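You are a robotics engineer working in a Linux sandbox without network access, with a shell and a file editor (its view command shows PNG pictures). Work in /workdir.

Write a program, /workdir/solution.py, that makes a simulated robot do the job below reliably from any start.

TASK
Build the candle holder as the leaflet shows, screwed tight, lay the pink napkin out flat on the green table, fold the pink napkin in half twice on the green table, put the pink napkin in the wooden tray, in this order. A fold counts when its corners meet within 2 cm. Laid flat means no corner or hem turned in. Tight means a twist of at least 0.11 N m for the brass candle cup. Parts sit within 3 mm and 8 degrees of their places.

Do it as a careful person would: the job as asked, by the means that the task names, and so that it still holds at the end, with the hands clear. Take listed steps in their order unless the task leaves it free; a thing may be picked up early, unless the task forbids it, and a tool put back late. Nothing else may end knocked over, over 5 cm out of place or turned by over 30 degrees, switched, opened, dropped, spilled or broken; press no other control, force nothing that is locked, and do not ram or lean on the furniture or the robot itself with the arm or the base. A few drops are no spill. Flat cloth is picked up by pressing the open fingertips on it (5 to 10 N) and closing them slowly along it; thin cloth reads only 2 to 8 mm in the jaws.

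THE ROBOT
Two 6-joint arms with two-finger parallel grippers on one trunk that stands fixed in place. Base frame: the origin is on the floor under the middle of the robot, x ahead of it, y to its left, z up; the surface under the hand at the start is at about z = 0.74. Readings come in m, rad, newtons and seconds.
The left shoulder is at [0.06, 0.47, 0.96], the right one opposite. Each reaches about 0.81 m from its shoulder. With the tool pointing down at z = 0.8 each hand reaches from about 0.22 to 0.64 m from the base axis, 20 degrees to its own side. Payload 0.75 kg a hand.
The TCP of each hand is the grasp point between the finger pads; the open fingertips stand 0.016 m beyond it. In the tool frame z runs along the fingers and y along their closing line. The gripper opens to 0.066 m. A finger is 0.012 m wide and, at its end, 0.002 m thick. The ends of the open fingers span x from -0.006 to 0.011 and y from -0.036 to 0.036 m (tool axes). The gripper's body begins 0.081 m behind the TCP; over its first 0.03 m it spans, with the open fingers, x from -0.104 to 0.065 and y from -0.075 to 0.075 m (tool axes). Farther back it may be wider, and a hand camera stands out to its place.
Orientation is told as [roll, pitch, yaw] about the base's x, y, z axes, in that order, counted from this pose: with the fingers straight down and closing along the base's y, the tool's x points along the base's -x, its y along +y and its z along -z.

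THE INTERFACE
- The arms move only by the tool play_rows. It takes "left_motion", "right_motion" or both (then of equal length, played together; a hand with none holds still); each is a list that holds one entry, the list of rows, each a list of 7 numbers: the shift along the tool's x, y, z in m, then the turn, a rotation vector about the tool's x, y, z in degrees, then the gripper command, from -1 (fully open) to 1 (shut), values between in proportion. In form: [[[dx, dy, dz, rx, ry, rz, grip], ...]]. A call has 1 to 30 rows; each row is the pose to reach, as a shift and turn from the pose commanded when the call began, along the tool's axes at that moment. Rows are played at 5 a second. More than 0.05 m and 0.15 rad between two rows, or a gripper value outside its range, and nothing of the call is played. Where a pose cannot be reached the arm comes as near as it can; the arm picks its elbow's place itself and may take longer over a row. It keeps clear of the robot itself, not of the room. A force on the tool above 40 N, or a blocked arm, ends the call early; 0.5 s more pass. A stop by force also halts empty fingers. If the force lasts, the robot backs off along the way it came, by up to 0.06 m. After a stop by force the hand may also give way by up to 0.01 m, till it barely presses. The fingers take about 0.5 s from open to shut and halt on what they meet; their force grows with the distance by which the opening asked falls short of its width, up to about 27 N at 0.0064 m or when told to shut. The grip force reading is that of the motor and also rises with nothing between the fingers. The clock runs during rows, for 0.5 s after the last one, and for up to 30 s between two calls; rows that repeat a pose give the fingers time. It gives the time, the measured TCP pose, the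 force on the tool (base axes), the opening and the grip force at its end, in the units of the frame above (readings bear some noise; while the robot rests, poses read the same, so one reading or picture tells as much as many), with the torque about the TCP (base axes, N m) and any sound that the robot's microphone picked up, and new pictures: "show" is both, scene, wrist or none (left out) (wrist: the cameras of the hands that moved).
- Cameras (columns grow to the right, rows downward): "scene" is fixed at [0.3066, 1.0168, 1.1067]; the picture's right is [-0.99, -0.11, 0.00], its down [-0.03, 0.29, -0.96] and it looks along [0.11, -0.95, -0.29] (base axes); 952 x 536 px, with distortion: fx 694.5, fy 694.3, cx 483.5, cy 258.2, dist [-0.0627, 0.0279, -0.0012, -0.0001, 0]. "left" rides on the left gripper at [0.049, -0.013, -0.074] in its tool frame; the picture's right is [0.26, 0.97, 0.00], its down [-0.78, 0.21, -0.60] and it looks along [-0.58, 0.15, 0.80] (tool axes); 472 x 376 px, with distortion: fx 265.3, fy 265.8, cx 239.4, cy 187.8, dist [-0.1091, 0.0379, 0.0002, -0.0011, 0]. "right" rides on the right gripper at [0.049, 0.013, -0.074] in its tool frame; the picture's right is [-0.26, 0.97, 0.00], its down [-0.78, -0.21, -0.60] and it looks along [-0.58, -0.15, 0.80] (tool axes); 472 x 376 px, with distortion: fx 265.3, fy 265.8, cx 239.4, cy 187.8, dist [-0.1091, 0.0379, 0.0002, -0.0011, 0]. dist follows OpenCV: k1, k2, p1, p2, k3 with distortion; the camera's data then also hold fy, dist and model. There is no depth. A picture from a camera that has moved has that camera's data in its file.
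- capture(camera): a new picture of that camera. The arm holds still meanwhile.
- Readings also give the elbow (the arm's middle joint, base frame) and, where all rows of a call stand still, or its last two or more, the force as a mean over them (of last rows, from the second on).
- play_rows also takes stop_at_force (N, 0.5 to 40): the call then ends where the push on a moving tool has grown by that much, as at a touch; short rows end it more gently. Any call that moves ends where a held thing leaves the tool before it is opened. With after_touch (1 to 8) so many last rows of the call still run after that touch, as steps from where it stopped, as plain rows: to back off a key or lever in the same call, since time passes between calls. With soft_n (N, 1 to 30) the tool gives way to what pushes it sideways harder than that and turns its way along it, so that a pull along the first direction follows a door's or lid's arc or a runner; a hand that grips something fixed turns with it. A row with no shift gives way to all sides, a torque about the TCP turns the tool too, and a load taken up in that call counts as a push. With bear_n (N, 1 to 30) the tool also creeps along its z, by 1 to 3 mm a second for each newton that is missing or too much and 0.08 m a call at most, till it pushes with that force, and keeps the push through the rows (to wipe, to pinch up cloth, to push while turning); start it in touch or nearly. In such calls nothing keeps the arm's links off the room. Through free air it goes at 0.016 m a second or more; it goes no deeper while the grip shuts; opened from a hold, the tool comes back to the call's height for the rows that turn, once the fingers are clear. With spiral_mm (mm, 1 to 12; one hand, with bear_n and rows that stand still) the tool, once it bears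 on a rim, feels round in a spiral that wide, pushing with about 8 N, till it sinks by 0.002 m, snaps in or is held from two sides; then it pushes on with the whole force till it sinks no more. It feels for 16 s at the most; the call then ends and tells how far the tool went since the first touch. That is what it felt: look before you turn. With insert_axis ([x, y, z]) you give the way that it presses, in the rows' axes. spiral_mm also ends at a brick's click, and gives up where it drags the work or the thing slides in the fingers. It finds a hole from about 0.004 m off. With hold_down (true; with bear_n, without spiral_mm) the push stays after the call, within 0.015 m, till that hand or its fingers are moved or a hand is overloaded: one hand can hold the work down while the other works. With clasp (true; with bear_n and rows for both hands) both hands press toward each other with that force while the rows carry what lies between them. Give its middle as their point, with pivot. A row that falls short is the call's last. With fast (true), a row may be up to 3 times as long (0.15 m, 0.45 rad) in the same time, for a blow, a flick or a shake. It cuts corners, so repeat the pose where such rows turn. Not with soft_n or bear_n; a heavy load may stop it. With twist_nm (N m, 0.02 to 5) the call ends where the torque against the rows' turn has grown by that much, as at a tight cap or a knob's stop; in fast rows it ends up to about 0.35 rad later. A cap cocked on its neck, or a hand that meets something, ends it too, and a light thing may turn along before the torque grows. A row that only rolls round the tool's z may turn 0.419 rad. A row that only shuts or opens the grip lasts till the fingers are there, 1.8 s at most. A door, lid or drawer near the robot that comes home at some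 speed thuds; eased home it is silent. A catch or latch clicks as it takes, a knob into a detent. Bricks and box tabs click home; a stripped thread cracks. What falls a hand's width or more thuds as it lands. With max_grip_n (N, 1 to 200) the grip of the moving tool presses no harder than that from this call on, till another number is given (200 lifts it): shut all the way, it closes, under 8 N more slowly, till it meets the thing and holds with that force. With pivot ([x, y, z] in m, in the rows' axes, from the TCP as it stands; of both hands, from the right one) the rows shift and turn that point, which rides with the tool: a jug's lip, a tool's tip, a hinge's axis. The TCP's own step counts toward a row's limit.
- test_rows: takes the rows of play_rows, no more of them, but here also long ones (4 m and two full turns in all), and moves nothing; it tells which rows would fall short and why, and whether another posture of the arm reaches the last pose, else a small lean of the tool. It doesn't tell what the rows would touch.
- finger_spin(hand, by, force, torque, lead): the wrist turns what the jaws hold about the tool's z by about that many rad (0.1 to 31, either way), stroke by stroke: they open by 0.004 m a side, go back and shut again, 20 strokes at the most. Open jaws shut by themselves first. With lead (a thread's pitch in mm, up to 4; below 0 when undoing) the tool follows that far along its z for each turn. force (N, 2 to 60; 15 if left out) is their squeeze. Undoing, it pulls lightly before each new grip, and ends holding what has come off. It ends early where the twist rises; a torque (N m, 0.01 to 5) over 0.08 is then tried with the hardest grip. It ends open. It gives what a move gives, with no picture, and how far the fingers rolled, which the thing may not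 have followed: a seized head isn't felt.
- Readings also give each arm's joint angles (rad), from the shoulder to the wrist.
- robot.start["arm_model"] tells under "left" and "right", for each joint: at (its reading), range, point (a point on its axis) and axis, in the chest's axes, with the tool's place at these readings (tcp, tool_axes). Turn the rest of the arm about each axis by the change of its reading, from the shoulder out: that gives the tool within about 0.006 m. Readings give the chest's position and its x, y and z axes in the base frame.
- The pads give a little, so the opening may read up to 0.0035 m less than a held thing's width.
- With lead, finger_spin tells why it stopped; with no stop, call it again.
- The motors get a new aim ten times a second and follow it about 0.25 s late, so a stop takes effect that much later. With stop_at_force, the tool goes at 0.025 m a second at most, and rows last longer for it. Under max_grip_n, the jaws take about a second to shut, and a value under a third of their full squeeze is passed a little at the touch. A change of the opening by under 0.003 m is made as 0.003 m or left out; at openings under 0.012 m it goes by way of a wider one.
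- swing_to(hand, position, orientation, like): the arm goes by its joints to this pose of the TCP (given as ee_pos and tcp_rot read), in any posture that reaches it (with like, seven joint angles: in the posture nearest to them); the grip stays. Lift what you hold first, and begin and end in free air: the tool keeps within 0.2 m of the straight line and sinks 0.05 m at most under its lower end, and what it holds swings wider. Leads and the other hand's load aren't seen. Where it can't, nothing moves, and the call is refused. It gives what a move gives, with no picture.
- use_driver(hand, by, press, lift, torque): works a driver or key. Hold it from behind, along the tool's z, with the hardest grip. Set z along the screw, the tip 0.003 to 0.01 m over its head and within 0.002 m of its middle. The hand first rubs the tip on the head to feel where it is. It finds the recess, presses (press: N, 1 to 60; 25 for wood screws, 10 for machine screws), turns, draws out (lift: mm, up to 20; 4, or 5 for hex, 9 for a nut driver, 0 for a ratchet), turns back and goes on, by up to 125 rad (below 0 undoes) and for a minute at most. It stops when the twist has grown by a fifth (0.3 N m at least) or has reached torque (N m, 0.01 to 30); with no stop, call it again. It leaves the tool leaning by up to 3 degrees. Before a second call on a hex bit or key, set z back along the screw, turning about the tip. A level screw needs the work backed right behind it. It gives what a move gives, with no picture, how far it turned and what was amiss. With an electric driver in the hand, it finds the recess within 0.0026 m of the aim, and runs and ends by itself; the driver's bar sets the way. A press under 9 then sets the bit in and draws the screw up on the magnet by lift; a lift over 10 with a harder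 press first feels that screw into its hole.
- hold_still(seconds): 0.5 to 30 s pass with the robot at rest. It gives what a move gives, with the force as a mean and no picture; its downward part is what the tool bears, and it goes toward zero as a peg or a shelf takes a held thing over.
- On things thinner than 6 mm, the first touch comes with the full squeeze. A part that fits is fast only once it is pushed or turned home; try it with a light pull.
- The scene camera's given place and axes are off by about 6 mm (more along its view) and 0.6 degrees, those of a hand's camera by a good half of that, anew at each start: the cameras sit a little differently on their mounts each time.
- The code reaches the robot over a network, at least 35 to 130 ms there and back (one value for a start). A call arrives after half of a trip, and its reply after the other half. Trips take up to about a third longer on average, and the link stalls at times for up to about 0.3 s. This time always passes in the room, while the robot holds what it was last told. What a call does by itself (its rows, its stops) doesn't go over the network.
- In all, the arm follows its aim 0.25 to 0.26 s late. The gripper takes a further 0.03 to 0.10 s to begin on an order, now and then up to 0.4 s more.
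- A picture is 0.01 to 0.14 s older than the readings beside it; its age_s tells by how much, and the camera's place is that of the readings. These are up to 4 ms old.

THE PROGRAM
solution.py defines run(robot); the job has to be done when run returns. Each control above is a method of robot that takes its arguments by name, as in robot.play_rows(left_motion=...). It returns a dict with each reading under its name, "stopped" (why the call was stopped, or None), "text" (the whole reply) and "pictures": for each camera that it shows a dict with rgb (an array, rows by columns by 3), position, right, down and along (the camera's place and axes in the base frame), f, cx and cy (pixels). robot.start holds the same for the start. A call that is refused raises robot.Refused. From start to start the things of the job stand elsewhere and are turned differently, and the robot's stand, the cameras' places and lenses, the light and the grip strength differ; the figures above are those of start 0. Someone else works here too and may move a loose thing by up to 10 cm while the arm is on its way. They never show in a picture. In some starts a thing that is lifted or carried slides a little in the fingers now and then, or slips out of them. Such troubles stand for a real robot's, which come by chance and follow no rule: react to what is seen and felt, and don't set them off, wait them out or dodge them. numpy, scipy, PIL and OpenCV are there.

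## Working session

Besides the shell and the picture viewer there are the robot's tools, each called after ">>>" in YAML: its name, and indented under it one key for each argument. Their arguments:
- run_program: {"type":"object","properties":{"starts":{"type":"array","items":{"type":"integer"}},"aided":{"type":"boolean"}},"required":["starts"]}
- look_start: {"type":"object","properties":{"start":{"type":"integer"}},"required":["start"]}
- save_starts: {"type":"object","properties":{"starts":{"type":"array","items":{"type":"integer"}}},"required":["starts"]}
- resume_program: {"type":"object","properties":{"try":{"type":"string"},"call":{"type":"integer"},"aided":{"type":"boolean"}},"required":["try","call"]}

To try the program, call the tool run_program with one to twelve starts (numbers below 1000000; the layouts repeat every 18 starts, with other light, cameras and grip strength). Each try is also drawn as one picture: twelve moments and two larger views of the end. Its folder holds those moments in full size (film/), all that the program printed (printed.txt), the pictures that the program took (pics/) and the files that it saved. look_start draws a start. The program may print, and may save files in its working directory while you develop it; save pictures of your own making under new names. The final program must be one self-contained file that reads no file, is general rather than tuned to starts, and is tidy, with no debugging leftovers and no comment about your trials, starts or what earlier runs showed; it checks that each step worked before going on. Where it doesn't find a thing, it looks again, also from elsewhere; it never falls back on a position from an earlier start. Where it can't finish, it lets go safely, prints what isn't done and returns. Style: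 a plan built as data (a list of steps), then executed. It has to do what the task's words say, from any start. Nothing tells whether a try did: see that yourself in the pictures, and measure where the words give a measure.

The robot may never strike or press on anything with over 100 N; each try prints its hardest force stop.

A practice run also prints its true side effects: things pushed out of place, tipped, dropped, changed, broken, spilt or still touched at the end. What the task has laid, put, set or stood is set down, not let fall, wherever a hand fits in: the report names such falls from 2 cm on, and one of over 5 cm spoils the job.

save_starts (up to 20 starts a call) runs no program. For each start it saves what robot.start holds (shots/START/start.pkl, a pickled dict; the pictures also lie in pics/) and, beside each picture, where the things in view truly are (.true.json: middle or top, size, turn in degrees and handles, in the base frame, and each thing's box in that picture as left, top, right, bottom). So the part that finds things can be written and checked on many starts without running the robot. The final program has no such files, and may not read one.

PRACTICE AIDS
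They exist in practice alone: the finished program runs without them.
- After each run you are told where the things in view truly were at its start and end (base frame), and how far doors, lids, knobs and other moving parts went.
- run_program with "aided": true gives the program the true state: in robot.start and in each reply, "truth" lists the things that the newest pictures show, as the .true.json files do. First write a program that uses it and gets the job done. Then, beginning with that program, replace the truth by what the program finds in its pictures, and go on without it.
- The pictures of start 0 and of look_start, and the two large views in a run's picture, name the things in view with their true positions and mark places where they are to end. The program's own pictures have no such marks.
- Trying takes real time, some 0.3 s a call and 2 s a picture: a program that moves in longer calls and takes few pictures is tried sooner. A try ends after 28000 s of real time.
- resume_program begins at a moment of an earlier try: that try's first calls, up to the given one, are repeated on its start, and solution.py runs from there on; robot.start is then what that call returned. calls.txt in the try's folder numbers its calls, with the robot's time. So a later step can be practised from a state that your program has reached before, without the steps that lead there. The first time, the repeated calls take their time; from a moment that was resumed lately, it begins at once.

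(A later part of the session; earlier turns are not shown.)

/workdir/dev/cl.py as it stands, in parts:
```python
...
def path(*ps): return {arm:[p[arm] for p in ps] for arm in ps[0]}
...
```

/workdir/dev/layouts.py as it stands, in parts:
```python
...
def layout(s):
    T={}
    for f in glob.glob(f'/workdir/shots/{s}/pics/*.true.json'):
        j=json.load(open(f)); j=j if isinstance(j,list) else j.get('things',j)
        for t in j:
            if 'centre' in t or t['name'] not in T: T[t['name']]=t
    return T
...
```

```bash
cd /workdir; cat src/30_calibration.py src/40_seeing.py src/60_napkin_seeing.py
```

```text
# --------------------------------------------------------------------------------------------
# Calibration: the errors of the joint readings and camera mounts, from views of the room
# --------------------------------------------------------------------------------------------

# Edges of the end of an open finger, in tool axes: its back, its end and its inner side.
FINGER_EDGES = np.array([[[0.0105, 0.0412, 0.004], [0.0077, 0.0374, TIP]],
                         [[0.0077, 0.033, TIP], [-0.0016, 0.033, TIP]],
                         [[-0.0016, 0.033, TIP], [-0.0088, 0.035, -0.004]]])


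def pick(image, pixels):
    """Values of an image at a 2-D array of fractional pixels."""
    pixels = np.asarray(pixels, np.float32)
    return cv2.remap(image, pixels[..., 0], pixels[..., 1], cv2.INTER_LINEAR, borderMode=cv2.BORDER_REPLICATE)


def find_edges(image, pixels, normals, reach):
    """How far along each normal the image rises most steeply, and by how much it rises there."""
    steps = np.arange(-reach, reach + 0.01, 0.25)
    line = pixels[:, None] + normals[:, None] * steps[:, None]
    rise = np.maximum(pick(image, line + normals[:, None]) - pick(image, line - normals[:, None]), 0)
    near = np.abs(steps - steps[rise.argmax(1)][:, None]) <= 1.5
    weight = near * np.maximum(rise - rise.max(1, keepdims=True) / 2, 0) + 1e-9
    return (weight * steps).sum(1) / weight.sum(1), rise.max(1)


def fit_mount(views):
    """The camera's shift on its mount, from where the open fingertips stand in these views."""
    view = views[0]
    image = np.percentile([v.rgb.max(2) for v in views], 75, axis=0).astype(np.float32)
    tcp, tool = view.joints[2:]
    share = np.linspace(0.2, 0.8, 9)[:, None]
    edges = np.array([(a + share * (b - a)) * [1, side, 1] for side in (-1, 1) for a, b in FINGER_EDGES])
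    view.pos, view.rot = view.told

    def outline(shift):
        return view.project(tcp + (edges - shift) @ tool.T)

    along = np.diff(outline(np.zeros(3))[:, [0, -1]], axis=1)[:, 0]
    normals = np.repeat([unit(across(d)) * side for d, side in zip(along, [-1] * 3 + [1] * 3)], 9, axis=0)
    soft = np.log(cv2.GaussianBlur(image, (0, 0), 1) + 10)

    def contrast(shift):
        pixels = outline(shift).reshape(1, -1, 2)
        return (pick(soft, pixels + 3 * normals) - pick(soft, pixels - 3 * normals)).mean()

    grid = np.arange(-0.012, 0.012, 0.001)
    shift = max((np.array([x, y, z]) for x in grid for y in grid for z in (-0.005, 0, 0.005)), key=contrast)
    for reach in (6, 4, 3, 2, 2):
        pixels = outline(shift).reshape(-1, 2)
        miss = find_edges(image, pixels, normals, reach)[0]
        slope = np.array([((outline(shift + d).reshape(-1, 2) - pixels) * normals).sum(1) for d in np.eye(3) * 1e-4]).T
        weight = 1 / np.sqrt(1 + (3 * miss / reach) ** 2)
        shift = shift + 1e-4 * np.linalg.lstsq(slope * weight[:, None], miss * weight, rcond=None)[0]
    view.place()
    return shift


def finger_mask(view, margin=2):
    """The pixels that the open fingers cover."""
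    tcp, tool = view.joints[2:]
    mask = np.zeros(view.rgb.shape[:2], np.uint8)
    for side in (-1, 1):
        tip = FINGER_EDGES.reshape(-1, 3) * [1, side, 1] - view.arm.mount[:3]
        local = (tcp + tip @ tool.T - view.told[0]) @ view.told[1]
        pixels = cv2.projectPoints(local, np.zeros(3), np.zeros(3), view.matrix, view.dist)[0][:, 0]
        ends = [pixels[a] + 600 * unit(pixels[a] - pixels[b]) for a, b in ((0, 1), (5, 4))]
        outline = np.r_[[ends[0]], pixels, [ends[1]], [ends[0] + ends[1] - pixels[2]]]
        cv2.fillPoly(mask, [np.round(outline).astype(np.int32)], 1)
    return cv2.dilate(mask, np.ones((2 * margin + 1,) * 2, np.uint8)) > 0


def find_features(view):
    """Rays (camera axes) and descriptors of the distinct spots in a view."""
    grey = cv2.resize(cv2.cvtColor(view.rgb, cv2.COLOR_RGB2GRAY), None, fx=2, fy=2, interpolation=cv2.INTER_CUBIC)
    free = cv2.resize((~finger_mask(view, 8)).astype(np.uint8), None, fx=2, fy=2)
    spots, looks = cv2.SIFT_create(contrastThreshold=0.015).detectAndCompute(grey, free)
    keep = [k for k, spot in enumerate(spots) if spot.size > 3.5]
    if len(keep) < 10:
        return np.zeros((0, 3)), np.zeros((0, 128), np.float32)
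    pixels = (np.array([spots[k].pt for k in keep]) + 0.25) / 2 - 0.5
    return view.local_rays(pixels), np.sqrt(looks[keep] / looks[keep].sum(1, keepdims=True))


def match_features(view_a, found_a, view_b, found_b):
    """Index pairs of features that look alike and can be the same spot on or over the table."""
    if min(len(found_a[0]), len(found_b[0])) < 10:
        return []
    alike = found_a[1] @ found_b[1].T
    a, b = np.arange(len(alike)), alike.argmax(1)
    gaps = np.sqrt(np.maximum(2 - 2 * np.partition(alike, -2, axis=1)[:, -2:], 0))
    keep = (alike.argmax(0)[b] == a) & (gaps[:, 1] < 0.78 * gaps[:, 0])
    a, b = a[keep], b[keep]
    rays_a, rays_b = found_a[0][a] @ view_a.rot.T, found_b[0][b] @ view_b.rot.T
    keep = np.zeros(len(a), bool)
    for z in TABLE_Z + np.arange(-0.01, 0.26, 0.02):
        far_a, far_b = (z - view_a.pos[2]) / rays_a[:, 2], (z - view_b.pos[2]) / rays_b[:, 2]
        apart = view_a.pos + far_a[:, None] * rays_a - view_b.pos - far_b[:, None] * rays_b
        keep |= (far_a > 0) & (far_b > 0) & (far_a < 0.8) & (np.linalg.norm(apart, axis=1) < 0.04 + 0.06 * far_a)
    a, b = a[keep], b[keep]
    if len(a) < 10:
        return []
    flat_a, flat_b = (found[0][k, :2] / found[0][k, 2:] for found, k in ((found_a, a), (found_b, b)))
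    agree = cv2.findEssentialMat(flat_a, flat_b, np.eye(3), cv2.RANSAC, 0.999, 0.003)[1]
    if agree is None or agree.sum() < 10:
        return []
    return list(zip(a[agree[:, 0] > 0], b[agree[:, 0] > 0]))


def find_tracks(views):
    """Spots seen in three views or more, each as a list of (view number, ray in camera axes)."""
    found = [find_features(view) for view in views]
    parent = {}

    def root(node):
        while parent.setdefault(node, node) != node:
            node = parent[node]
        return node

    for i in range(len(views)):
        for j in range(i):
            for a, b in match_features(views[i], found[i], views[j], found[j]):
                parent[root((i, a))] = root((j, b))
    groups = {}
    for node in list(parent):
        groups.setdefault(root(node), []).append(node)
    return [[(i, found[i][0][k]) for i, k in group] for group in groups.values()
            if len({i for i, _ in group}) == len(group) >= 3]


def cross_matrices(v):
    return np.cross(np.eye(3), v[:, None, :])


def adjust(views, tracks, arms):
    """Bundle adjustment of the arms' joint offsets and camera mounts.

    Each view may also lie a little off by itself, for the play in the gears. Returns the
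    spots, the share of sightings that fit, and how unsure each arm's worst offset still is.
    """
    count = len(views)
    seen_in = np.array([i for track in tracks for i, _ in track])
    spot_of = np.array([k for k, track in enumerate(tracks) for _ in track])
    rays = np.array([ray for track in tracks for _, ray in track])
    focal = views[0].matrix[0, 0]
    own = [slice(12 * arms.index(view.arm), 12 * arms.index(view.arm) + 12) for view in views]
    play = [slice(12 * len(arms) + 6 * i, 12 * len(arms) + 6 * i + 6) for i in range(count)]
    spread = np.r_[np.tile([0.04, 0.012, 0.012, 0.06, 0.04, 0.05] + [0.0003] * 3 + [0.004] * 3, len(arms)),
                   np.tile([0.0005] * 3 + [0.0018] * 3, count)]
    expected = np.r_[np.concatenate([np.r_[np.zeros(6), arm.mount[:3], np.zeros(3)] for arm in arms]), np.zeros(6 * count)]
    x, weight = expected.copy(), np.ones(len(rays))

    def summed(values, index, size):
        total = np.zeros((size, *values.shape[1:]))
        np.add.at(total, index, values)
        return total

    for step in range(14):
        places, turns, slope = np.zeros((count, 3)), np.zeros((count, 3, 3)), np.zeros((count, 6, len(x)))
        for i, view in enumerate(views):
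            pos, rot = view.placed(*x[own[i]].reshape(2, 6))
            axes, points, tcp, tool = view.joints
            hinges = np.r_[points, np.tile(tcp + TIP * tool[:, 2], (3, 1))]
            twists = np.c_[np.cross(np.r_[axes, tool.T], pos - hinges), np.r_[axes, tool.T]].T
            places[i], turns[i] = pos + x[play[i]][:3], turn(x[play[i]][3:]) @ rot
            slope[i, :, own[i]] = np.c_[twists[:, :6], np.eye(6, 3) @ tool, twists[:, 6:]]
            slope[i, :, play[i]] = np.eye(6)
        slope = slope.reshape(6 * count, -1)
        sight = np.einsum("nij,nj->ni", turns[seen_in], rays)
        sideways = np.eye(3) - sight[:, :, None] * sight[:, None, :]
        far = np.ones(len(rays))
        for _ in range(2):
            scaled = sideways * (weight / far ** 2)[:, None, None]
            pull = summed(np.einsum("nij,nj->ni", scaled, places[seen_in]), spot_of, len(tracks))
            spots = np.linalg.solve(summed(scaled, spot_of, len(tracks)) + 1e-7 * np.eye(3), pull[..., None])[..., 0]
            line = spots[spot_of] - places[seen_in]
            far = np.maximum(np.linalg.norm(line, axis=1), 0.05)
        line = line / far[:, None]
        miss = (line - sight) * focal
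        error = np.linalg.norm(miss, axis=1)
        weight = 1 / (1 + (error / max(0.5, 8 * 0.6 ** step)) ** 2)
        by_spot = (np.eye(3) - line[:, :, None] * line[:, None, :]) * (focal / far)[:, None, None]
        by_view = np.concatenate([-by_spot, cross_matrices(sight) * focal], 2)
        trust = 4 * weight[:, None, None]
        view_t, spot_t = trust * by_view.transpose(0, 2, 1), trust * by_spot.transpose(0, 2, 1)
        link = np.zeros((count, 6, len(tracks), 3))
        link[seen_in, :, spot_of, :] = view_t @ by_spot
        give = np.linalg.inv(summed(spot_t @ by_spot, spot_of, len(tracks)) + np.eye(3))
        passed = np.einsum("aitj,tjk->aitk", link, give).reshape(6 * count, -1)
        stiff = -passed @ link.reshape(6 * count, -1).T
        for i, block in enumerate(summed(view_t @ by_view, seen_in, count)):
            stiff[6 * i:6 * i + 6, 6 * i:6 * i + 6] += block
        push = (summed(view_t @ miss[..., None], seen_in, count).ravel()
                - passed @ summed(spot_t @ miss[..., None], spot_of, len(tracks)).ravel())
        stiff = slope.T @ stiff @ slope + np.diag(spread ** -2)
        x = x - np.linalg.solve(stiff, slope.T @ push + (x - expected) / spread ** 2)
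    unsure = np.sqrt(np.diag(np.linalg.inv(stiff)))
    for k, arm in enumerate(arms):
        arm.offsets, arm.mount = x[12 * k:12 * k + 12].reshape(2, 6)
    for view in views:
        view.place()
    good = summed((error > 1.0).astype(float), spot_of, len(tracks)) == 0
    return spots[good], float((error < 1.0).mean()), [unsure[12 * k + 1:12 * k + 6].max() for k in range(len(arms))]


# Poses for the first look round: x, y (mirrored for the right hand), height, yaw and lean.
SURVEY = [((0.28, 0.27, 0.30, 0.0, 0.0), (0.28, 0.27, 0.30, -0.2, 0.0)),
          ((0.30, 0.47, 0.27, -0.5, 0.0), (0.36, 0.42, 0.27, -1.0, 0.0)),
          ((0.46, 0.46, 0.20, -1.2, 0.0), (0.48, 0.33, 0.20, -1.3, 0.0)),
          ((0.45, 0.30, 0.17, -0.3, 0.35), None),
          ((0.42, 0.10, 0.17, 0.7, 0.0), None),
          ((0.40, 0.00, 0.18, -0.5, 0.45), None),
          ((0.33, 0.15, 0.23, -0.7, 0.0), None),
          ((0.32, 0.36, 0.26, 0.1, 0.0), (0.33, 0.12, 0.23, -0.7, 0.0)),
          (None, (0.40, 0.00, 0.18, -0.5, 0.45)),
          (None, (0.40, -0.05, 0.20, -0.9, 0.6)),
          (None, (0.40, 0.10, 0.18, 0.1, 0.0))]


def park_pose(arm):
    return at((0.30, 0.42 * arm.side), 0.27), attitude(-0.2 * arm.side)


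def calibrate(body):
    """Look round with both hands and find the errors of their readings. Returns the views and spots."""
    views = []
    for stops in SURVEY:
        goals = {arm: [(at((stop[0], stop[1] * arm.side), stop[2]), attitude(stop[3] * arm.side, stop[4]))]
                 for arm, stop in zip(body.arms, stops) if stop}
        body.move(goals, grip=-1, rest=2)
        views += [body.view(arm) for arm in goals]
    body.move({arm: [park_pose(arm)] for arm in body.arms})
    for arm in body.arms:
        own = [view for view in views if view.arm is arm]
        arm.mount[:3] = fit_mount(own)
        arm.table = table_colour(own)
    spots, share, unsure = adjust(views, find_tracks(views), body.arms)
    return views, spots, share, unsure


# --------------------------------------------------------------------------------------------
# Seeing: colours, and the table top from above
# --------------------------------------------------------------------------------------------

def log_colour(rgb):
    """Red over green, blue over green and brightness, as logarithms."""
    logs = np.log(cv2.GaussianBlur(rgb.astype(np.float32), (0, 0), 0.6) + 4)
    return np.stack([logs[..., 0] - logs[..., 1], logs[..., 2] - logs[..., 1], logs.mean(2)], -1)


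def table_colour(views):
    """The log colour of the green table, as the camera of these views renders it."""
    modes = []
    for view in views:
        colours = log_colour(view.rgb)[~finger_mask(view, 4)]
        colours = colours[(colours[:, :2].sum(1) < -0.04) & (colours[:, 2] > np.percentile(colours[:, 2], 30))]
        if len(colours) > 5000:
            counts, reds, blues = np.histogram2d(colours[:, 0], colours[:, 1], 100, [[-0.5, 0.5]] * 2)
            i, j = np.unravel_index(cv2.GaussianBlur(counts, (0, 0), 1.5).argmax(), counts.shape)
            near = np.linalg.norm(colours[:, :2] - [reds[i] + 0.005, blues[j] + 0.005], axis=1) < 0.04
            modes.append(np.median(colours[near], 0))
    if not modes:
        raise Failed("the green table is not in view")
    return np.median(modes, 0).astype(np.float32)


def tint_of(view):
    """The view's log colours less those of the table."""
    return log_colour(view.rgb) - view.arm.table


def near_colour(tint, first, last, within):
    """Which pixels lie within this distance of the stretch of hues from first to last."""
    line = np.subtract(last, first)
    share = np.clip((tint[..., :2] - first) @ line / max(line @ line, 1e-9), 0, 1)
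    return np.linalg.norm(tint[..., :2] - first - share[..., None] * line, axis=-1) < within


def is_table(tint):
    return near_colour(tint, (0, 0), (0.02, 0), 0.07) & (tint[..., 2] > -0.9)


def is_pink(tint):
    return near_colour(tint, (0.38, 0.16), (0.5, 0.19), 0.065)


def is_cloth(tint):
    return near_colour(tint, (0.15, 0.07), (0.52, 0.19), 0.075) & (tint[..., 0] > 0.095) & (tint[..., 2] > -1.2)


def disc(radius):
    return cv2.getStructuringElement(cv2.MORPH_ELLIPSE, (2 * radius + 1,) * 2)


def grown(mask, radius):
    """The mask grown by this many pixels, or shrunk if they are below zero."""
    return (cv2.dilate if radius > 0 else cv2.erode)(mask.astype(np.uint8), disc(abs(radius))) > 0


class Map:
    """A square of a level over the table as seen from above; rows run along x and columns along y."""

    def __init__(self, views, centre, half, height=0.001, step=0.001):
        self.step, self.origin = step, np.asarray(centre)[:2] - half
        count = round(2 * half / step)
        self.xy = self.origin + step * np.stack(np.mgrid[:count, :count], -1)
        points = np.dstack([self.xy, np.full((count, count), TABLE_Z + height)])
        self.tints = np.array([view.sample(tint_of(view), points) for view in views])
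        self.seen = np.array([view.sample((~finger_mask(view, 4)).astype(np.float32), points) > 0.99 for view in views])
        sharpness = np.array([(view.pos[2] - TABLE_Z) / np.linalg.norm(points - view.pos, axis=-1) ** 3 for view in views])
        self.best = (sharpness * self.seen).argmax(0)
        self.tint = np.take_along_axis(self.tints, self.best[None, ..., None], 0)[0]
        self.known = self.seen.any(0)

    def anywhere(self, test):
        """The pixels that pass a colour test in at least one view."""
        return (test(self.tints) & self.seen).any(0)

    def read(self, image, xy):
        """Values of an image of this map at an array of places."""
        pixels = (np.asarray(xy) - self.origin)[..., ::-1] / self.step
        values = pick(np.asarray(image, np.float32), pixels.reshape(1, -1, 2))
        return values.reshape(pixels.shape[:-1] + np.shape(image)[2:])

    def outline(self, mask):
        """The places along the rim of the mask's largest patch, counterclockwise, one step apart."""
        contours = cv2.findContours(mask.astype(np.uint8), cv2.RETR_EXTERNAL, cv2.CHAIN_APPROX_NONE)[0]
        rim = self.origin + self.step * max(contours, key=cv2.contourArea)[:, 0, ::-1]
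        if cv2.contourArea(rim.astype(np.float32), True) < 0:
            rim = rim[::-1]
        rim = sum(np.roll(rim, k, 0) for k in range(-2, 3)) / 5
        rim = np.r_[rim, rim[:1]]
        way = np.r_[0, np.cumsum(np.linalg.norm(np.diff(rim, axis=0), axis=1))]
        return np.stack([np.interp(np.arange(0, way[-1], self.step), way, rim[:, k]) for k in (0, 1)], 1)


# --------------------------------------------------------------------------------------------
# Seeing the napkin
# --------------------------------------------------------------------------------------------

SIDE = 0.32             # of the napkin
CHECK = 0.04            # the spacing of its white lines


class Corner:
    """A corner of the napkin's outline, with the directions of its two sides: the second lies left of the first."""

    def __init__(self, xy, first, second, index):
        self.xy, self.first, self.second, self.index = xy, first, second, index
        self.score = 0.0

    @property
    def inward(self):
        return unit(self.first + self.second)


class Napkin:
    """The napkin as it lies, from views of the hands' cameras."""

    def __init__(self, views, centre, half=0.3):
        self.map = top = Map(views, centre, half)
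        pink = grown(grown(top.anywhere(is_pink), -2), 9)
        mask = grown(grown(pink & top.anywhere(is_cloth), 3), -3) & ~top.anywhere(is_table)
        mask = grown(grown(mask, -2), 2)
        if mask.sum() < 3000:
            raise Failed("the napkin is not in view")
        self.rim = top.outline(mask)
        self.mask = np.zeros(mask.shape, np.uint8)
        cv2.fillPoly(self.mask, [np.round((self.rim - top.origin)[:, ::-1] / top.step).astype(np.int32)], 1)
        self.area = self.mask.sum() * top.step ** 2
        self.centre = top.xy[self.mask > 0].mean(0)
        self.whole = top.read(grown(top.known, -3), self.rim).mean() > 0.99
        self.depth = cv2.distanceTransform(self.mask, cv2.DIST_L2, 5) * top.step
        self.corners = self.find_corners()

    def find_corners(self):
        """The sharp turns of the outline, scored by how much they look like a true corner lying flat."""
        rim, corners = self.rim, []
        ahead, behind = np.roll(rim, -18, 0) - rim, rim - np.roll(rim, 18, 0)
        bend = wrap(np.arctan2(ahead[:, 1], ahead[:, 0]) - np.arctan2(behind[:, 1], behind[:, 0]))
        peak = bend >= np.max([np.roll(bend, k) for k in range(-12, 13)], 0)
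        for index in np.flatnonzero(peak & (bend > 0.7)):
            lines = []
            for way in (1, -1):
                points = rim[(index + way * np.arange(5, 34)) % len(rim)]
                direction = np.linalg.svd(points - points.mean(0), full_matrices=False)[2][0]
                lines.append((points.mean(0), direction * np.sign(direction @ (points[-1] - points[0]))))
            (a, first), (b, second) = lines
            xy = rim[index]
            if across(first) @ second > 0.6:
                xy = a + first * np.linalg.solve(np.c_[first, -second], b - a)[0]
            corner = Corner(xy if norm(xy - rim[index]) < 0.01 else rim[index], first, second, index)
            corner.score = self.likeness(corner) * math.exp(-(first @ second / 0.4) ** 2)
            corners.append(corner)
        return sorted(corners, key=lambda corner: -corner.score)

    def likeness(self, corner):
        """How well the white lines near a corner run along both of its sides, as they do at a hem."""
        steps = np.arange(0.002, 0.056, 0.002)
        u, v = np.meshgrid(steps, steps, indexing="ij")
        places = corner.xy + u[..., None] * corner.first + v[..., None] * corner.second
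        best = 0.0
        for tint, seen in zip(self.map.tints, self.map.seen):
            if self.map.read(seen, places).mean() < 0.97:
                continue
            white = -np.clip(self.map.read(tint[..., 0], places), 0.15, 0.55)
            lines = [np.exp(-(((steps - shift + CHECK / 2) % CHECK - CHECK / 2) / 0.0035) ** 2)
                     for shift in np.arange(-0.002, 0.008, 0.002)]
            for a in lines:
                for b in lines:
                    best = max(best, np.corrcoef(np.maximum.outer(a, b).ravel(), white.ravel())[0, 1])
        return best
```

```bash
cd /workdir; cat dev/devtools.py dev/fake.py dev/c3.py dev/show.py dev/mont.py dev/layouts.py dev/lib.py; cat shots/0/pics/000_scene.true.json | head -c 3500
```

```text
# ---- development only ----
import pickle, time, os, sys
np.set_printoptions(precision=4, suppress=True, linewidth=170)
_LOG=open('dev.txt','w') if os.path.exists('.link') else sys.stdout
def say(*a):
    print(*a,file=_LOG,flush=True)
class Recorder:
    def __init__(s,robot):
        s._r=robot; s.start=robot.start; s.Refused=robot.Refused; s.n=0; s.truth={}; s._t(robot.start)
        s.f=open('log.pkl','wb'); pickle.dump(('start',{},robot.start),s.f); s.t0=time.time(); s.time=robot.start.get('t',0)
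    def _t(s,r):
        for t in r.get('truth') or []:
            if 'centre' in t: s.truth[t['name']]=t
    def __getattr__(s,name):
        def call(**kw):
            r=getattr(s._r,name)(**kw); s.n+=1; s._t(r); s.time=r.get('t',s.time)
            r2=dict(r)
            if r.get('pictures'):
                r2['pictures']={c:{**p,'rgb':cv2.imencode('.png',p['rgb'])[1]} for c,p in r['pictures'].items()}
            pickle.dump((name,kw,r2),s.f); s.f.flush()
            if name!='capture':
                hs=[h for h in('left','right') if h+'_motion' in kw or kw.get('hand')==h]
                say(f"  [{s.n}] t={s.time:.1f} rt={time.time()-s.t0:.0f} {name}",{k:v for k,v in kw.items() if 'motion' not in k} or '',*[f"{h[0]}:{len(kw.get(h+'_motion',[[]])[0])} {r[h+'_ee_pos']} F{r[h+'_force']} Tz{r[h+'_torque'][2]} w{r[h+'_width']}" for h in hs if h+'_ee_pos' in r],(r.get('stopped') or '')[:150],*[l for l in r['text'].split('\n') if ':' not in l[:32] and not l.startswith(('stopped','left joints','right joints'))],*[l for l in r['text'].split('\n') if l.startswith('sound')])
            else: say(f"  [{s.n}] capture {kw['camera']}")
            return r
        return call
def read_log(path):
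    out=[]
    with open(path+'/log.pkl','rb') as f:
        while True:
            try: x=pickle.load(f)
            except Exception: break
            if isinstance(x,list): return x
            for p in (x[2].get('pictures') or {}).values():
                if p['rgb'].ndim<3: p['rgb']=cv2.imdecode(p['rgb'],1)
            out.append(x)
    return out
class Replay:
    def __init__(s,start): s.start=start
def logged_views(path):
    L=read_log(path); body=Body(Replay(L[0][2])); V=[]
    for n,(name,kw,r) in enumerate(L):
        if 'left_ee_pos' in r: body.take(r)
        for c,p in (r.get('pictures') or {}).items():
            v=View(p,{'left':body.left,'right':body.right}.get(c)); v.n=n; v.cam=c; v.raw=p; v.truth={t['name']:t for t in r.get('truth') or [] if 'centre' in t}; V.append(v)
    return L,body,V
def dev_key(robot):
    return os.path.basename(os.getcwd()).split('_start')[1].split('_')[0]
def dev_cal(robot, body):
    """calibrate, or load the calibration when resumed"""
    f=f'/workdir/dev/cal/{dev_key(robot)}.pkl'
    if robot.start['t']>0.5 or (os.path.exists(f) and globals().get('SKIP_CAL')):
        for a,c in zip(body.arms,pickle.load(open(f,'rb'))): a.offsets,a.mount,a.shift,a.table=c
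        return
    views,spots,share,unsure=calibrate(body); say('cal',len(spots),share,np.degrees(unsure))
    for a in body.arms: say(np.degrees(a.offsets),a.mount)
    pickle.dump([(a.offsets,a.mount,a.shift,a.table) for a in body.arms],open(f,'wb'))
def load_cal(body,key,V=()):
    for a,c in zip(body.arms,pickle.load(open(f'/workdir/dev/cal/{key}.pkl','rb'))): a.offsets,a.mount,a.shift,a.table=c
    for v in V: v.place()
def map_image(top):
    t=top.tint; g=t[...,2]-(t[...,0]+t[...,1])/3
    im=np.clip(np.exp(np.dstack([g+t[...,1]-0.1,g,g+t[...,0]-0.1]))*150,0,255).astype(np.uint8)*top.known[...,None].astype(np.uint8)
    return np.ascontiguousarray(im[::-1,::-1])
def map_px(top,xy):
    p=(np.asarray(xy)[...,:2]-top.origin)/top.step; n=len(top.xy)
    return np.round(np.stack([n-1-p[...,1],n-1-p[...,0]],-1)).astype(np.int32)
def draw_napkin(nap,truth=None,marks=()):
    top=nap.map; im=map_image(top); P=lambda xy:tuple(int(x) for x in map_px(top,xy))
    cv2.polylines(im,[map_px(top,nap.rim)],True,(255,120,0),1)
    for c in nap.corners:
        for d in (c.first,c.second): cv2.line(im,P(c.xy),P(c.xy+0.02*d),(0,0,0),1)
        cv2.putText(im,f'{c.score:.2f}',P(c.xy-0.02*c.inward+[0,0.012]),0,0.4,(0,0,160),1)
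    if truth:
        for k,c in enumerate(truth['own_corners']): cv2.circle(im,P(c),2,(0,255,255),-1); cv2.putText(im,str(k),P(c),0,0.4,(0,255,255),1)
    for m in marks: cv2.circle(im,P(m),3,(0,200,0),-1)
    return im
"""Dry run: python3 fake.py RUN  -> runs solution.py's run() on a kinematic robot over a flat picture of that run's table."""
import sys, os, shutil
run=sys.argv[1]; key=run.split('_start')[1]
d=f'/workdir/v/fake_start{key}'; shutil.rmtree(d,ignore_errors=True); os.makedirs(d); os.chdir(d)
if os.environ.get('QUIET'): open('.link','w')
exec(open('/workdir/solution.py').read().replace("def run(robot)","def run_(robot)"))
Lg,B0,V0=logged_views('/workdir/runs/'+run); load_cal(B0,key,V0)
wv=[v for v in V0 if v.arm]
sel=[v for v in wv if str(v.n) in sys.argv[2].split(',')] if len(sys.argv)>2 else wv[-2:]
TOP=Map(sel,(0.45,0.1),0.55); TINT=np.where(TOP.known[...,None],TOP.tint,0).astype(np.float32)
class Fake:
    class Refused(Exception): pass
    def __init__(s):
        s.start=Lg[0][2]; s.b=Body(Replay(s.start)); load_cal(s.b,key); s.r=dict(s.start); s.t=0
        s.cmd={a:a.chain(a.q+a.sag(a.q))[2:] for a in s.b.arms}; s.v0={a:[v for v in wv if v.cam==a.name][0] for a in s.b.arms}
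        s.truth=sel[-1].truth; s.slack={a:np.zeros(6) for a in s.b.arms}; s.qc={a:a.q+a.sag(a.q) for a in s.b.arms}
    def put(s,a,pos,rot,grip):
        qc=a.solve(pos,rot,s.qc[a]); p,r=a.chain(qc)[2:]
        if norm(p-pos)>0.003: print('!!! short',a.name,pos,norm(p-pos))
        if (qc<a.limits[:,0]).any() or (qc>a.limits[:,1]).any(): print('!!! limit',a.name,qc)
        if pos[2]<0.9 and (pos[0]<0.215 or hand_box((pos+UP*0.012,rot)).gap(STAND)<-0.02): print('!!! stand',a.name,pos)
        s.slack[a]=np.clip(s.slack[a]+qc-s.qc[a],-1.2*a.STICK,1.2*a.STICK); s.qc[a]=qc
        q=qc-a.sag(qc)-s.slack[a]; p,r=a.chain(q)[2:]
        low=a.chain(q+a.offsets); low=(low[2]+TIP*low[3][:,2])[2]-TABLE_Z
        if low<0: q=a.solve(p-UP*low,r,q); p,r=a.chain(q)[2:]
        m=r@DOWN.T; j=np.array(s.r[a.name+'_joint angles'],float); j[a.JOINTS]=q
        s.r.update({a.name+'_ee_pos':list(p.round(4)),a.name+'_tcp_rot':[math.atan2(m[2,1],m[2,2]),-math.asin(m[2,0]),math.atan2(m[1,0],m[0,0])],a.name+'_joint angles':list(j),a.name+'_width':round(max((1-grip)/2*OPENING,0.002),4)})
        a.read(s.r)
    def reply(s,**kw):
        return {**s.r,'t':s.t,'stopped':None,'text':'','pictures':{},'truth':list(s.truth.values()),**kw}
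    def play_rows(s,**kw):
        M={a:np.array(kw[a.name+'_motion'][0]) for a in s.b.arms if a.name+'_motion' in kw}; n=len(next(iter(M.values())))
        assert 1<=n<=30 and all(len(m)==n for m in M.values())
        for a,m in M.items():
            dd=np.diff(np.r_[np.zeros((1,7)),m],axis=0)
            if np.linalg.norm(dd[:,:3],axis=1).max()>0.05 or (np.linalg.norm(np.radians(dd[:,3:6]),axis=1).max()>0.15 and np.abs(m[:,:5]).max()>0): print('!!! REFUSED',np.linalg.norm(dd[:,:3],axis=1).max(),np.linalg.norm(np.radians(dd[:,3:6]),axis=1).max())
        c0=dict(s.cmd); worst=9
        for k in range(n):
            for a,m in M.items():
                s.cmd[a]=(c0[a][0]+c0[a][1]@m[k,:3],c0[a][1]@turn(np.radians(m[k,3:6]))); s.put(a,*s.cmd[a],m[k,6])
            worst=min(worst,hand_box(s.b.left.pose).gap(hand_box(s.b.right.pose)))
        if worst<0.005: print('!!! hands gap',worst)
        if 'bear_n' in kw:
            for a,m in M.items():
                s.cmd[a]=(s.cmd[a][0]-UP*min(0.08,a.tip[2]-TABLE_Z+0.008),s.cmd[a][1]); s.put(a,*s.cmd[a],m[-1,6])
        s.t+=0.5+0.2*n
        return s.reply()
    def hold_still(s,seconds): s.t+=seconds; return s.reply()
    def capture(s,camera):
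        p=dict([v for v in V0 if v.cam==camera][0].raw)
        if camera!='scene':
            a=s.b.left if camera=='left' else s.b.right; v=s.v0[a]; tcp,tool=v.joints[2:]; pos,rot=a.chain(a.q)[2:]; T=rot@tool.T
            p['position']=pos+T@(v.told[0]-tcp); p['right'],p['down'],p['along']=(T@v.told[1]).T
            w=View(p,a); g=w.ground(np.stack(np.meshgrid(np.arange(w.size[0]),np.arange(w.size[1])),-1).astype(float))
            px=((g[...,:2]-TOP.origin)/TOP.step).astype(np.float32); t=cv2.remap(TINT,px[...,1],px[...,0],cv2.INTER_LINEAR)+a.table
            gg=t[...,2]-(t[...,0]+t[...,1])/3; im=np.clip(np.exp(np.dstack([gg+t[...,0],gg,gg+t[...,1]]))-4,0,255).astype(np.uint8); im[finger_mask(w,0)]=30; p['rgb']=im
        return s.reply(pictures={camera:p})
run_(Fake())
SKIP_CAL=True
def look(body,centre):
    body.move({a:[(at((max(centre[0]-0.16,0.22),centre[1]+0.24*a.side),0.28),attitude(-1.2*a.side,-0.15))] for a in body.arms},grip=-1,rest=1)
    views=[body.view(a) for a in body.arms]
    n=Napkin(views,centre); t=body.robot.truth['pink napkin']
    cv2.imwrite(f'nap{body.robot.n:03d}.png',draw_napkin(n,t)); say('LOOK',round(n.area/SIDE**2,3),t['lies_open'],t['top_z'],t['own_corners'],[round(float(c.score),2) for c in n.corners[:4]])
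    return n
def pinch(body,arm,pose,gap,force=7):
    body.go(arm,raised(pose,0.006),speed=0.1); body.settle({arm:raised(pose,0.006)},0.002,2)
    ax=(arm.commanded.T@-UP).tolist()
    body.still([arm],[grip_for(gap)]*3,bear_n=force,insert_axis=ax)
    f=arm.force[2]; 
    w=np.r_[np.arange(gap-0.005,0.012,-0.005),0,0]
    st=body.still([arm],[grip_for(x) for x in w],bear_n=force,insert_axis=ax)
    say('PINCH',arm.name,'F',f,arm.force[2],'w',arm.width,'tip',arm.tip,'aim',pose[0]+TIP*pose[1][:,2],st)
    body.view(arm)
def release(body,arms,gap):
    for arm in arms:
        ax=(arm.commanded.T@-UP).tolist()
        body.still([arm],[1,1]+[grip_for(x) for x in np.r_[np.arange(0.015,gap,0.01),gap]],bear_n=4,insert_axis=ax)
def run(robot):
    robot=Recorder(robot); body=Body(robot); L,R=body.arms
    dev_cal(robot,body); key=int(dev_key(robot)); gap=[0.05,0.06][key%2]
    body.view(); tb=robot.start['truth']; tb=[t for t in tb if t['name']=='green table'][0]['top']
    front,y0=tb[0]-0.33,tb[1]-0.02
    centre=np.array(robot.truth['pink napkin']['centre'][:2])
    for it in range(2):
        n=look(body,centre); best=None
        for a in n.corners:
            for b in n.corners:
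                arc=((b.index-a.index)%len(n.rim))*0.001
                if a is b or arc>0.37 or a.xy[1]-b.xy[1]<0.15 : continue
                sc=a.score+b.score+2*min(arc,0.3)
                if best is None or sc>best[0]: best=(sc,a,b,arc)
        if best is None: say('no pair'); return
        sc,a,b,arc=best; say('PAIR',a.xy,a.score,b.xy,b.score,'arc',arc)
        grips={}
        for arm,c,hem,other in ((L,a,a.first,a.second),(R,b,b.second,b.first)):
            inward=across(hem)*np.sign(across(hem)@other)
            xy=c.xy+inward*(0.008+gap/2)+hem*(0.016+max(0,other@hem)*0.06)
            grips[arm]=(xy,heading(hem))
        plans=[]
        for one,two in ((L,R),(R,L)):
          for f1 in (0,1):
            for f2 in (0,1):
              flip={one:f1,two:f2}; ps={}
              for arm in body.arms:
                  yaw=grips[arm][1]+math.pi*flip[arm]
                  for lean in (0,0.1,-0.1,0.2,-0.2,0.3,-0.3,0.4,-0.4,0.5,-0.5,0.6,-0.6):
                      rot=attitude(yaw,lean); p=(at(grips[arm][0]+0.003*toward(yaw),0.001)-TIP*rot[:,2],rot)
                      hang=arm.reaching(at((front+0.15,y0+arm.side*0.14),0.3),attitude(-arm.side*math.pi/2+math.pi*flip[arm],0.15*(1-2*flip[arm])))
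                      if hang and arm.follows(p,raised(p,0.1),hang): ps[arm]=p; ps[arm.name]=abs(lean); break
              if L not in ps or R not in ps: continue
              away=unit(np.r_[(ps[one][0]-ps[two][0])[:2],0]); tip=ps[one][0]+TIP*ps[one][1][:,2]
              for lean in np.arange(0,1.0,0.1):
                  rot=turn(np.cross(UP,away)*lean)@ps[one][1]; p=(tip+UP*0.02+away*0.02*lean-TIP*rot[:,2],rot)
                  g=min(hand_box(p).gap(hand_box(raised(ps[two],h))) for h in (0,0.04,0.08))
                  if g>0.015 and one.reaches(*p):
                      plans.append((lean+ps['left']+ps['right']+0.3*(f1+f2)+0.1*((a.score<b.score)!=(one is L)),one,two,flip,ps,p,lean)); break
        if not plans: say('no opts',grips); return
        cost,one,two,flip,ps,p,lean=min(plans,key=lambda q:q[0]); say('PLAN',one.name,[flip[x] for x in body.arms],ps['left'],ps['right'],lean)
        def over(arm,pose):
            top=raised(pose,0.12); mid=arm.reaching((arm.tip+top[0])/2,attitude(arm.bearing(pose[0])))
            return [top] if arm.follows(arm.pose,top) else [mid,top]
        body.go(two,park_pose(two))
        body.go(one,*over(one,ps[one]),raised(ps[one],0.03),grip=grip_for(gap)); pinch(body,one,ps[one],gap)
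        body.go(one,raised(one.pose,0.02),p,speed=0.1,grip=1); say('W',one.width)
        body.go(two,*over(two,ps[two]),raised(ps[two],0.03),grip=grip_for(gap)); pinch(body,two,ps[two],gap)
        yaws={arm:-arm.side*math.pi/2+math.pi*flip[arm] for arm in body.arms}
        def both(x,h,sep,lean=0.15): return {arm:arm.reaching(at((x,y0+arm.side*(sep/2-0.003)),h),attitude(yaws[arm],lean*(1-2*flip[arm]))) for arm in body.arms}
        def path(*ps): return {arm:[p[arm] for p in ps] for arm in body.arms}
        body.move({arm:[raised(arm.pose,0.05)] for arm in body.arms},speed=0.1,grip=1); say('W',L.width,R.width)
        sep=max(norm(L.tip-R.tip),0.25)
        body.move(path(both(front+0.15,0.30,min(sep,0.27),0.4)),speed=0.15); body.view(); say('W',L.width,R.width)
        for sep in (0.27,0.285,0.295)+((0.305,0.315) if it and key%3==0 else ()):
            body.move(path(both(front+0.15,0.30,sep)),speed=0.05); say('STRETCH',sep,round(L.tip[1]-R.tip[1],4),L.force,R.force,L.width,R.width)
        body.view(); say(robot.truth['pink napkin']['own_corners'])
        sep=0.285
        body.move(path(both(front+0.26,0.31,sep),both(front+0.37,0.30,sep)),speed=0.15,rest=2); body.view()
        xe=front+0.02+0.008+gap/2
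        body.move(path(*[both(front+0.37+(xe-front-0.37)*s,0.285+(0.02-0.285)*s,sep) for s in (0.1,0.25,0.5,0.75,1)],both(xe,0.008,sep,0)),speed=0.12); body.view()
        release(body,body.arms,gap)
        body.move({arm:[raised(arm.pose,0.08)] for arm in body.arms},speed=0.15)
        centre=np.array([front+0.18,y0])
    look(body,centre)
# usage: show.py out cols scale run:n,n,n run:n ...
import sys; sys.path.insert(0,'/workdir/dev')
from lib import *
out,cols,scale=sys.argv[1],int(sys.argv[2]),float(sys.argv[3]); ims=[]; labs=[]
for a in sys.argv[4:]:
    run,ns=a.split(':'); d=glob.glob(f'/workdir/runs/{run}')[0] if '_' in run else None
    L=read_log(d)
    if '-' in ns:
        lo,hi=ns.split('-'); ns=[n for n in range(int(lo),min(int(hi)+1,len(L))) if L[n][2].get('pictures')]
    else: ns=[int(n) for n in ns.split(',')]
    for n in ns:
        for c,p in L[n][2]['pictures'].items():
            im=bgr(p['rgb'])
            if c=='scene' and len(sys.argv)>4 and os.environ.get('FIT'): im=cv2.resize(im,(472,266))
            ims.append(im); labs.append(f'{run} {n} {c}')
cv2.imwrite(out,mont(ims,cols,scale,labs))
import sys, cv2, numpy as np, os
def mont(ims, cols, scale=1.0, labels=None):
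    out=[]
    for i,im in enumerate(ims):
        im=cv2.resize(im,None,fx=scale,fy=scale,interpolation=cv2.INTER_CUBIC if scale>1 else cv2.INTER_AREA) if scale!=1 else im.copy()
        if labels: cv2.putText(im,str(labels[i]),(4,16),cv2.FONT_HERSHEY_SIMPLEX,0.5,(0,255,255),1,cv2.LINE_AA)
        out.append(im)
    h=max(i.shape[0] for i in out); w=max(i.shape[1] for i in out)
    rows=(len(out)+cols-1)//cols
    W=np.zeros((rows*h,cols*w,3),np.uint8)
    for i,im in enumerate(out):
        W[(i//cols)*h:(i//cols)*h+im.shape[0],(i%cols)*w:(i%cols)*w+im.shape[1]]=im
    return W
if __name__=='__main__':
    out,cols,scale=sys.argv[1],int(sys.argv[2]),float(sys.argv[3]); fs=sys.argv[4:]
    cv2.imwrite(out,mont([cv2.imread(f) for f in fs],cols,scale,[os.path.basename(f)[:-4] for f in fs]))
import json,pickle,numpy as np,glob
R={'birch foot':.047,'teal leaf collar':.056,'red berry ring':.03,'brass drip dish':.027,'short red candle':.011,'brass candle cup':.014}
def layout(s):
    T={}
    for f in glob.glob(f'/workdir/shots/{s}/pics/*.true.json'):
        j=json.load(open(f)); j=j if isinstance(j,list) else j.get('things',j)
        for t in j:
            if 'centre' in t or t['name'] not in T: T[t['name']]=t
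    return T
if __name__=='__main__':
  for s in range(5,18):
    T=layout(s); tb=T['green table']; tb=tb.get('top',tb.get('centre')); front=tb[0]-0.33
    near=sorted((round(T[n]['centre'][1]-r-tb[1],3),round(T[n]['centre'][0]-front,2),n.split()[-1]) for n,r in R.items() if n in T)
    tr=T['wooden tray']; c=tr.get('centre',tr.get('top')); a=np.radians(tr.get('yaw_deg',tr.get('turn',tr.get('yaw',0)))); w=0.1175*(abs(np.cos(a))+abs(np.sin(a)))
    print(s,round(front,3),tb[1],'tray edge',round(c[1]+w-tb[1],3),round(c[0]-front,2),near[:3])
  print(tr, T['pink napkin'])
import glob
exec(''.join(open(f).read() for f in sorted(glob.glob('/workdir/src/*.py'))+['/workdir/dev/devtools.py']))
from mont import mont
def bgr(x): return np.ascontiguousarray(x[:,:,::-1])
{"time_s": 0.0, "things": [{"name": "birch foot", "centre": [0.34, 0.11, 0.769], "size": [0.094, 0.094, 0.059], "yaw": 27.0, "tilt": 0, "foot_top_z": [0.74, 0.799], "box": [500, 284, 567, 337]}, {"name": "teal leaf collar", "centre": [0.314, 0.32, 0.746], "size": [0.112, 0.097, 0.012], "yaw": -104.0, "tilt": 0, "foot_top_z": [0.74, 0.752], "box": [498, 372, 594, 415]}, {"name": "red berry ring", "centre": [0.574, 0.222, 0.746], "size": [0.059, 0.059, 0.012], "yaw": -105.0, "tilt": 0, "foot_top_z": [0.74, 0.752], "box": [325, 332, 371, 355]}, {"name": "brass drip dish", "centre": [0.546, 0.342, 0.745], "size": [0.054, 0.054, 0.011], "yaw": 35.0, "tilt": 0, "foot_top_z": [0.74, 0.751], "box": [315, 372, 364, 401]}, {"name": "short red candle", "centre": [0.521, 0.132, 0.777], "size": [0.021, 0.021, 0.075], "yaw": -77.0, "tilt": 0, "foot_top_z": [0.74, 0.815], "box": [395, 268, 412, 326]}, {"name": "brass candle cup", "centre": [0.457, 0.314, 0.755], "size": [0.028, 0.028, 0.03], "yaw": -61.0, "tilt": 0, "foot_top_z": [0.74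, 0.77], "box": [409, 357, 434, 389]}, {"name": "pink napkin", "centre": [0.392, -0.111, 0.756], "corners": [[0.285, -0.035, 0.742], [0.297, -0.209, 0.749], [0.382, -0.243, 0.748], [0.473, -0.041, 0.759]], "top_z": 0.804, "own_corners": [[0.423, -0.071, 0.741], [0.474, -0.135, 0.748], [0.366, -0.219, 0.741], [0.285, -0.035, 0.742]], "lies_open": 0.33, "box": [451, 242, 577, 292]}, {"name": "green table", "top": [0.555, -0.05, 0.74], "size": [0.98, 0.66], "yaw": -90.0}, {"name": "wooden tray", "top": [0.403, -0.402, 0.745], "size": [0.218, 0.218], "yaw": -85.0}, {"name": "wooden tray", "centre": [0.403, -0.402, 0.754], "size": [0.235, 0.235, 0.028], "yaw": -85.0, "tilt": 0, "foot_top_z": [0.74, 0.768], "box": [456, 207, 576, 247]}]}
```

View /workdir/start0/pics/000_scene.png

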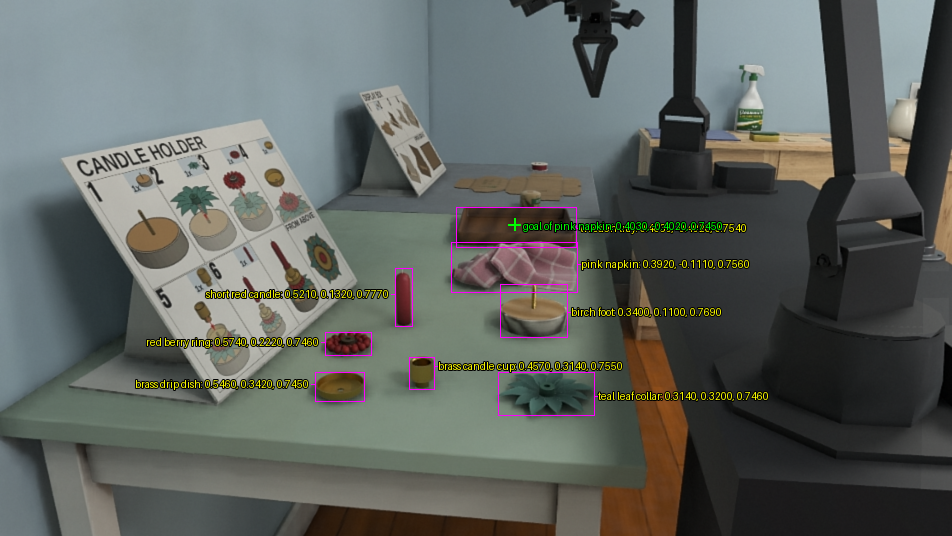

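```bash
cd /workdir; cat > dev/t14.py <<'E'
import sys; sys.path.insert(0,'/workdir/dev')
from layouts import *
for s in range(18):
    T=layout(s); tb=T['green table']; tb=tb.get('top',tb.get('centre'))
    tr=T['wooden tray']; c=tr.get('centre',tr.get('top'))
    print(s,'front %.3f ty %.3f'%(tb[0]-0.33,tb[1]),'tray',c[:2],tr['yaw'],'nap',T['pink napkin']['centre'][:2],' '.join('%s(%.2f,%.2f)'%(n.split()[-1],*T[n]['centre'][:2]) for n in R if n in T))
E
python3 dev/t14.py
```

```text
0 front 0.225 ty -0.050 tray [0.403, -0.402] -85.0 nap [0.392, -0.111] foot(0.34,0.11) collar(0.31,0.32) ring(0.57,0.22) dish(0.55,0.34) candle(0.52,0.13) cup(0.46,0.31)
1 front 0.275 ty 0.000 tray [0.477, -0.329] -88.0 nap [0.471, -0.018] foot(0.54,0.14) collar(0.35,0.39) ring(0.49,0.28) dish(0.63,0.40) candle(0.41,0.24) cup(0.47,0.42)
2 front 0.225 ty 0.050 tray [0.39, -0.316] -90.0 nap [0.437, 0.021] foot(0.49,0.38) collar(0.33,0.38) ring(0.50,0.16) dish(0.33,0.21) candle(0.58,0.41) cup(0.55,0.52)
3 front 0.275 ty -0.050 tray [0.429, -0.394] -101.0 nap [0.46, -0.018] foot(0.59,0.34) collar(0.45,0.23) ring(0.57,0.09) dish(0.45,0.10) candle(0.45,0.39) cup(0.46,0.33)
4 front 0.225 ty 0.050 tray [0.514, -0.271] -104.0 nap [0.377, 0.057] foot(0.45,0.24) collar(0.33,0.47) ring(0.46,0.46) dish(0.31,0.24) candle(0.47,0.38) cup(0.54,0.20)
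5 front 0.275 ty 0.050 tray [0.567, -0.311] -89.0 nap [0.407, 0.047] foot(0.62,0.28) collar(0.50,0.44) ring(0.62,0.47) dish(0.52,0.17) candle(0.35,0.16) cup(0.32,0.27)
6 front 0.175 ty -0.050 tray [0.431, -0.39] -91.0 nap [0.427, -0.026] foot(0.39,0.25) collar(0.25,0.28) ring(0.47,0.06) dish(0.33,0.10) candle(0.48,0.17) cup(0.44,0.39)
7 front 0.275 ty 0.050 tray [0.449, -0.289] -95.0 nap [0.501, 0.007] foot(0.46,0.23) collar(0.39,0.47) ring(0.58,0.17) dish(0.33,0.19) candle(0.63,0.49) cup(0.42,0.37)
8 front 0.225 ty -0.100 tray [0.446, -0.436] -89.0 nap [0.396, -0.125] foot(0.46,0.06) collar(0.31,0.30) ring(0.56,0.30) dish(0.45,0.27) candle(0.33,0.07) cup(0.35,0.18)
9 front 0.275 ty -0.050 tray [0.56, -0.402] -88.0 nap [0.5, -0.087] foot(0.48,0.28) collar(0.33,0.34) ring(0.48,0.39) dish(0.39,0.07) candle(0.56,0.08) cup(0.60,0.23)
10 front 0.325 ty -0.050 tray [0.567, -0.385] -102.0 nap [0.468, -0.088] foot(0.57,0.32) collar(0.43,0.38) ring(0.44,0.10) dish(0.53,0.15) candle(0.57,0.40) cup(0.70,0.29)
11 front 0.225 ty 0.000 tray [0.422, -0.355] -86.0 nap [0.395, 0.024] foot(0.44,0.36) collar(0.30,0.37) ring(0.38,0.21) dish(0.56,0.25) candle(0.30,0.46) cup(0.57,0.15)
12 front 0.225 ty 0.100 tray [0.467, -0.23] -76.0 nap [0.43, 0.069] foot(0.39,0.40) collar(0.59,0.42) ring(0.55,0.16) dish(0.47,0.51) candle(0.30,0.40) cup(0.48,0.44)
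13 front 0.225 ty 0.100 tray [0.528, -0.218] -97.0 nap [0.385, 0.081] foot(0.53,0.53) collar(0.36,0.51) ring(0.47,0.33) dish(0.37,0.30) candle(0.57,0.21) cup(0.60,0.32)
14 front 0.275 ty 0.050 tray [0.51, -0.269] -86.0 nap [0.505, 0.067] foot(0.43,0.34) collar(0.40,0.50) ring(0.58,0.36) dish(0.40,0.23) candle(0.45,0.15) cup(0.33,0.16)
15 front 0.275 ty 0.050 tray [0.515, -0.295] -88.0 nap [0.522, 0.051] foot(0.54,0.26) collar(0.51,0.47) ring(0.63,0.43) dish(0.43,0.21) candle(0.42,0.31) cup(0.66,0.23)
16 front 0.275 ty -0.050 tray [0.411, -0.364] -94.0 nap [0.468, -0.038] foot(0.48,0.17) collar(0.33,0.22) ring(0.61,0.28) dish(0.66,0.12) candle(0.44,0.37) cup(0.42,0.28)
17 front 0.175 ty 0.000 tray [0.395, -0.352] -88.0 nap [0.349, 0.013] foot(0.33,0.29) collar(0.49,0.33) ring(0.29,0.41) dish(0.23,0.15) candle(0.41,0.17) cup(0.47,0.11)
```

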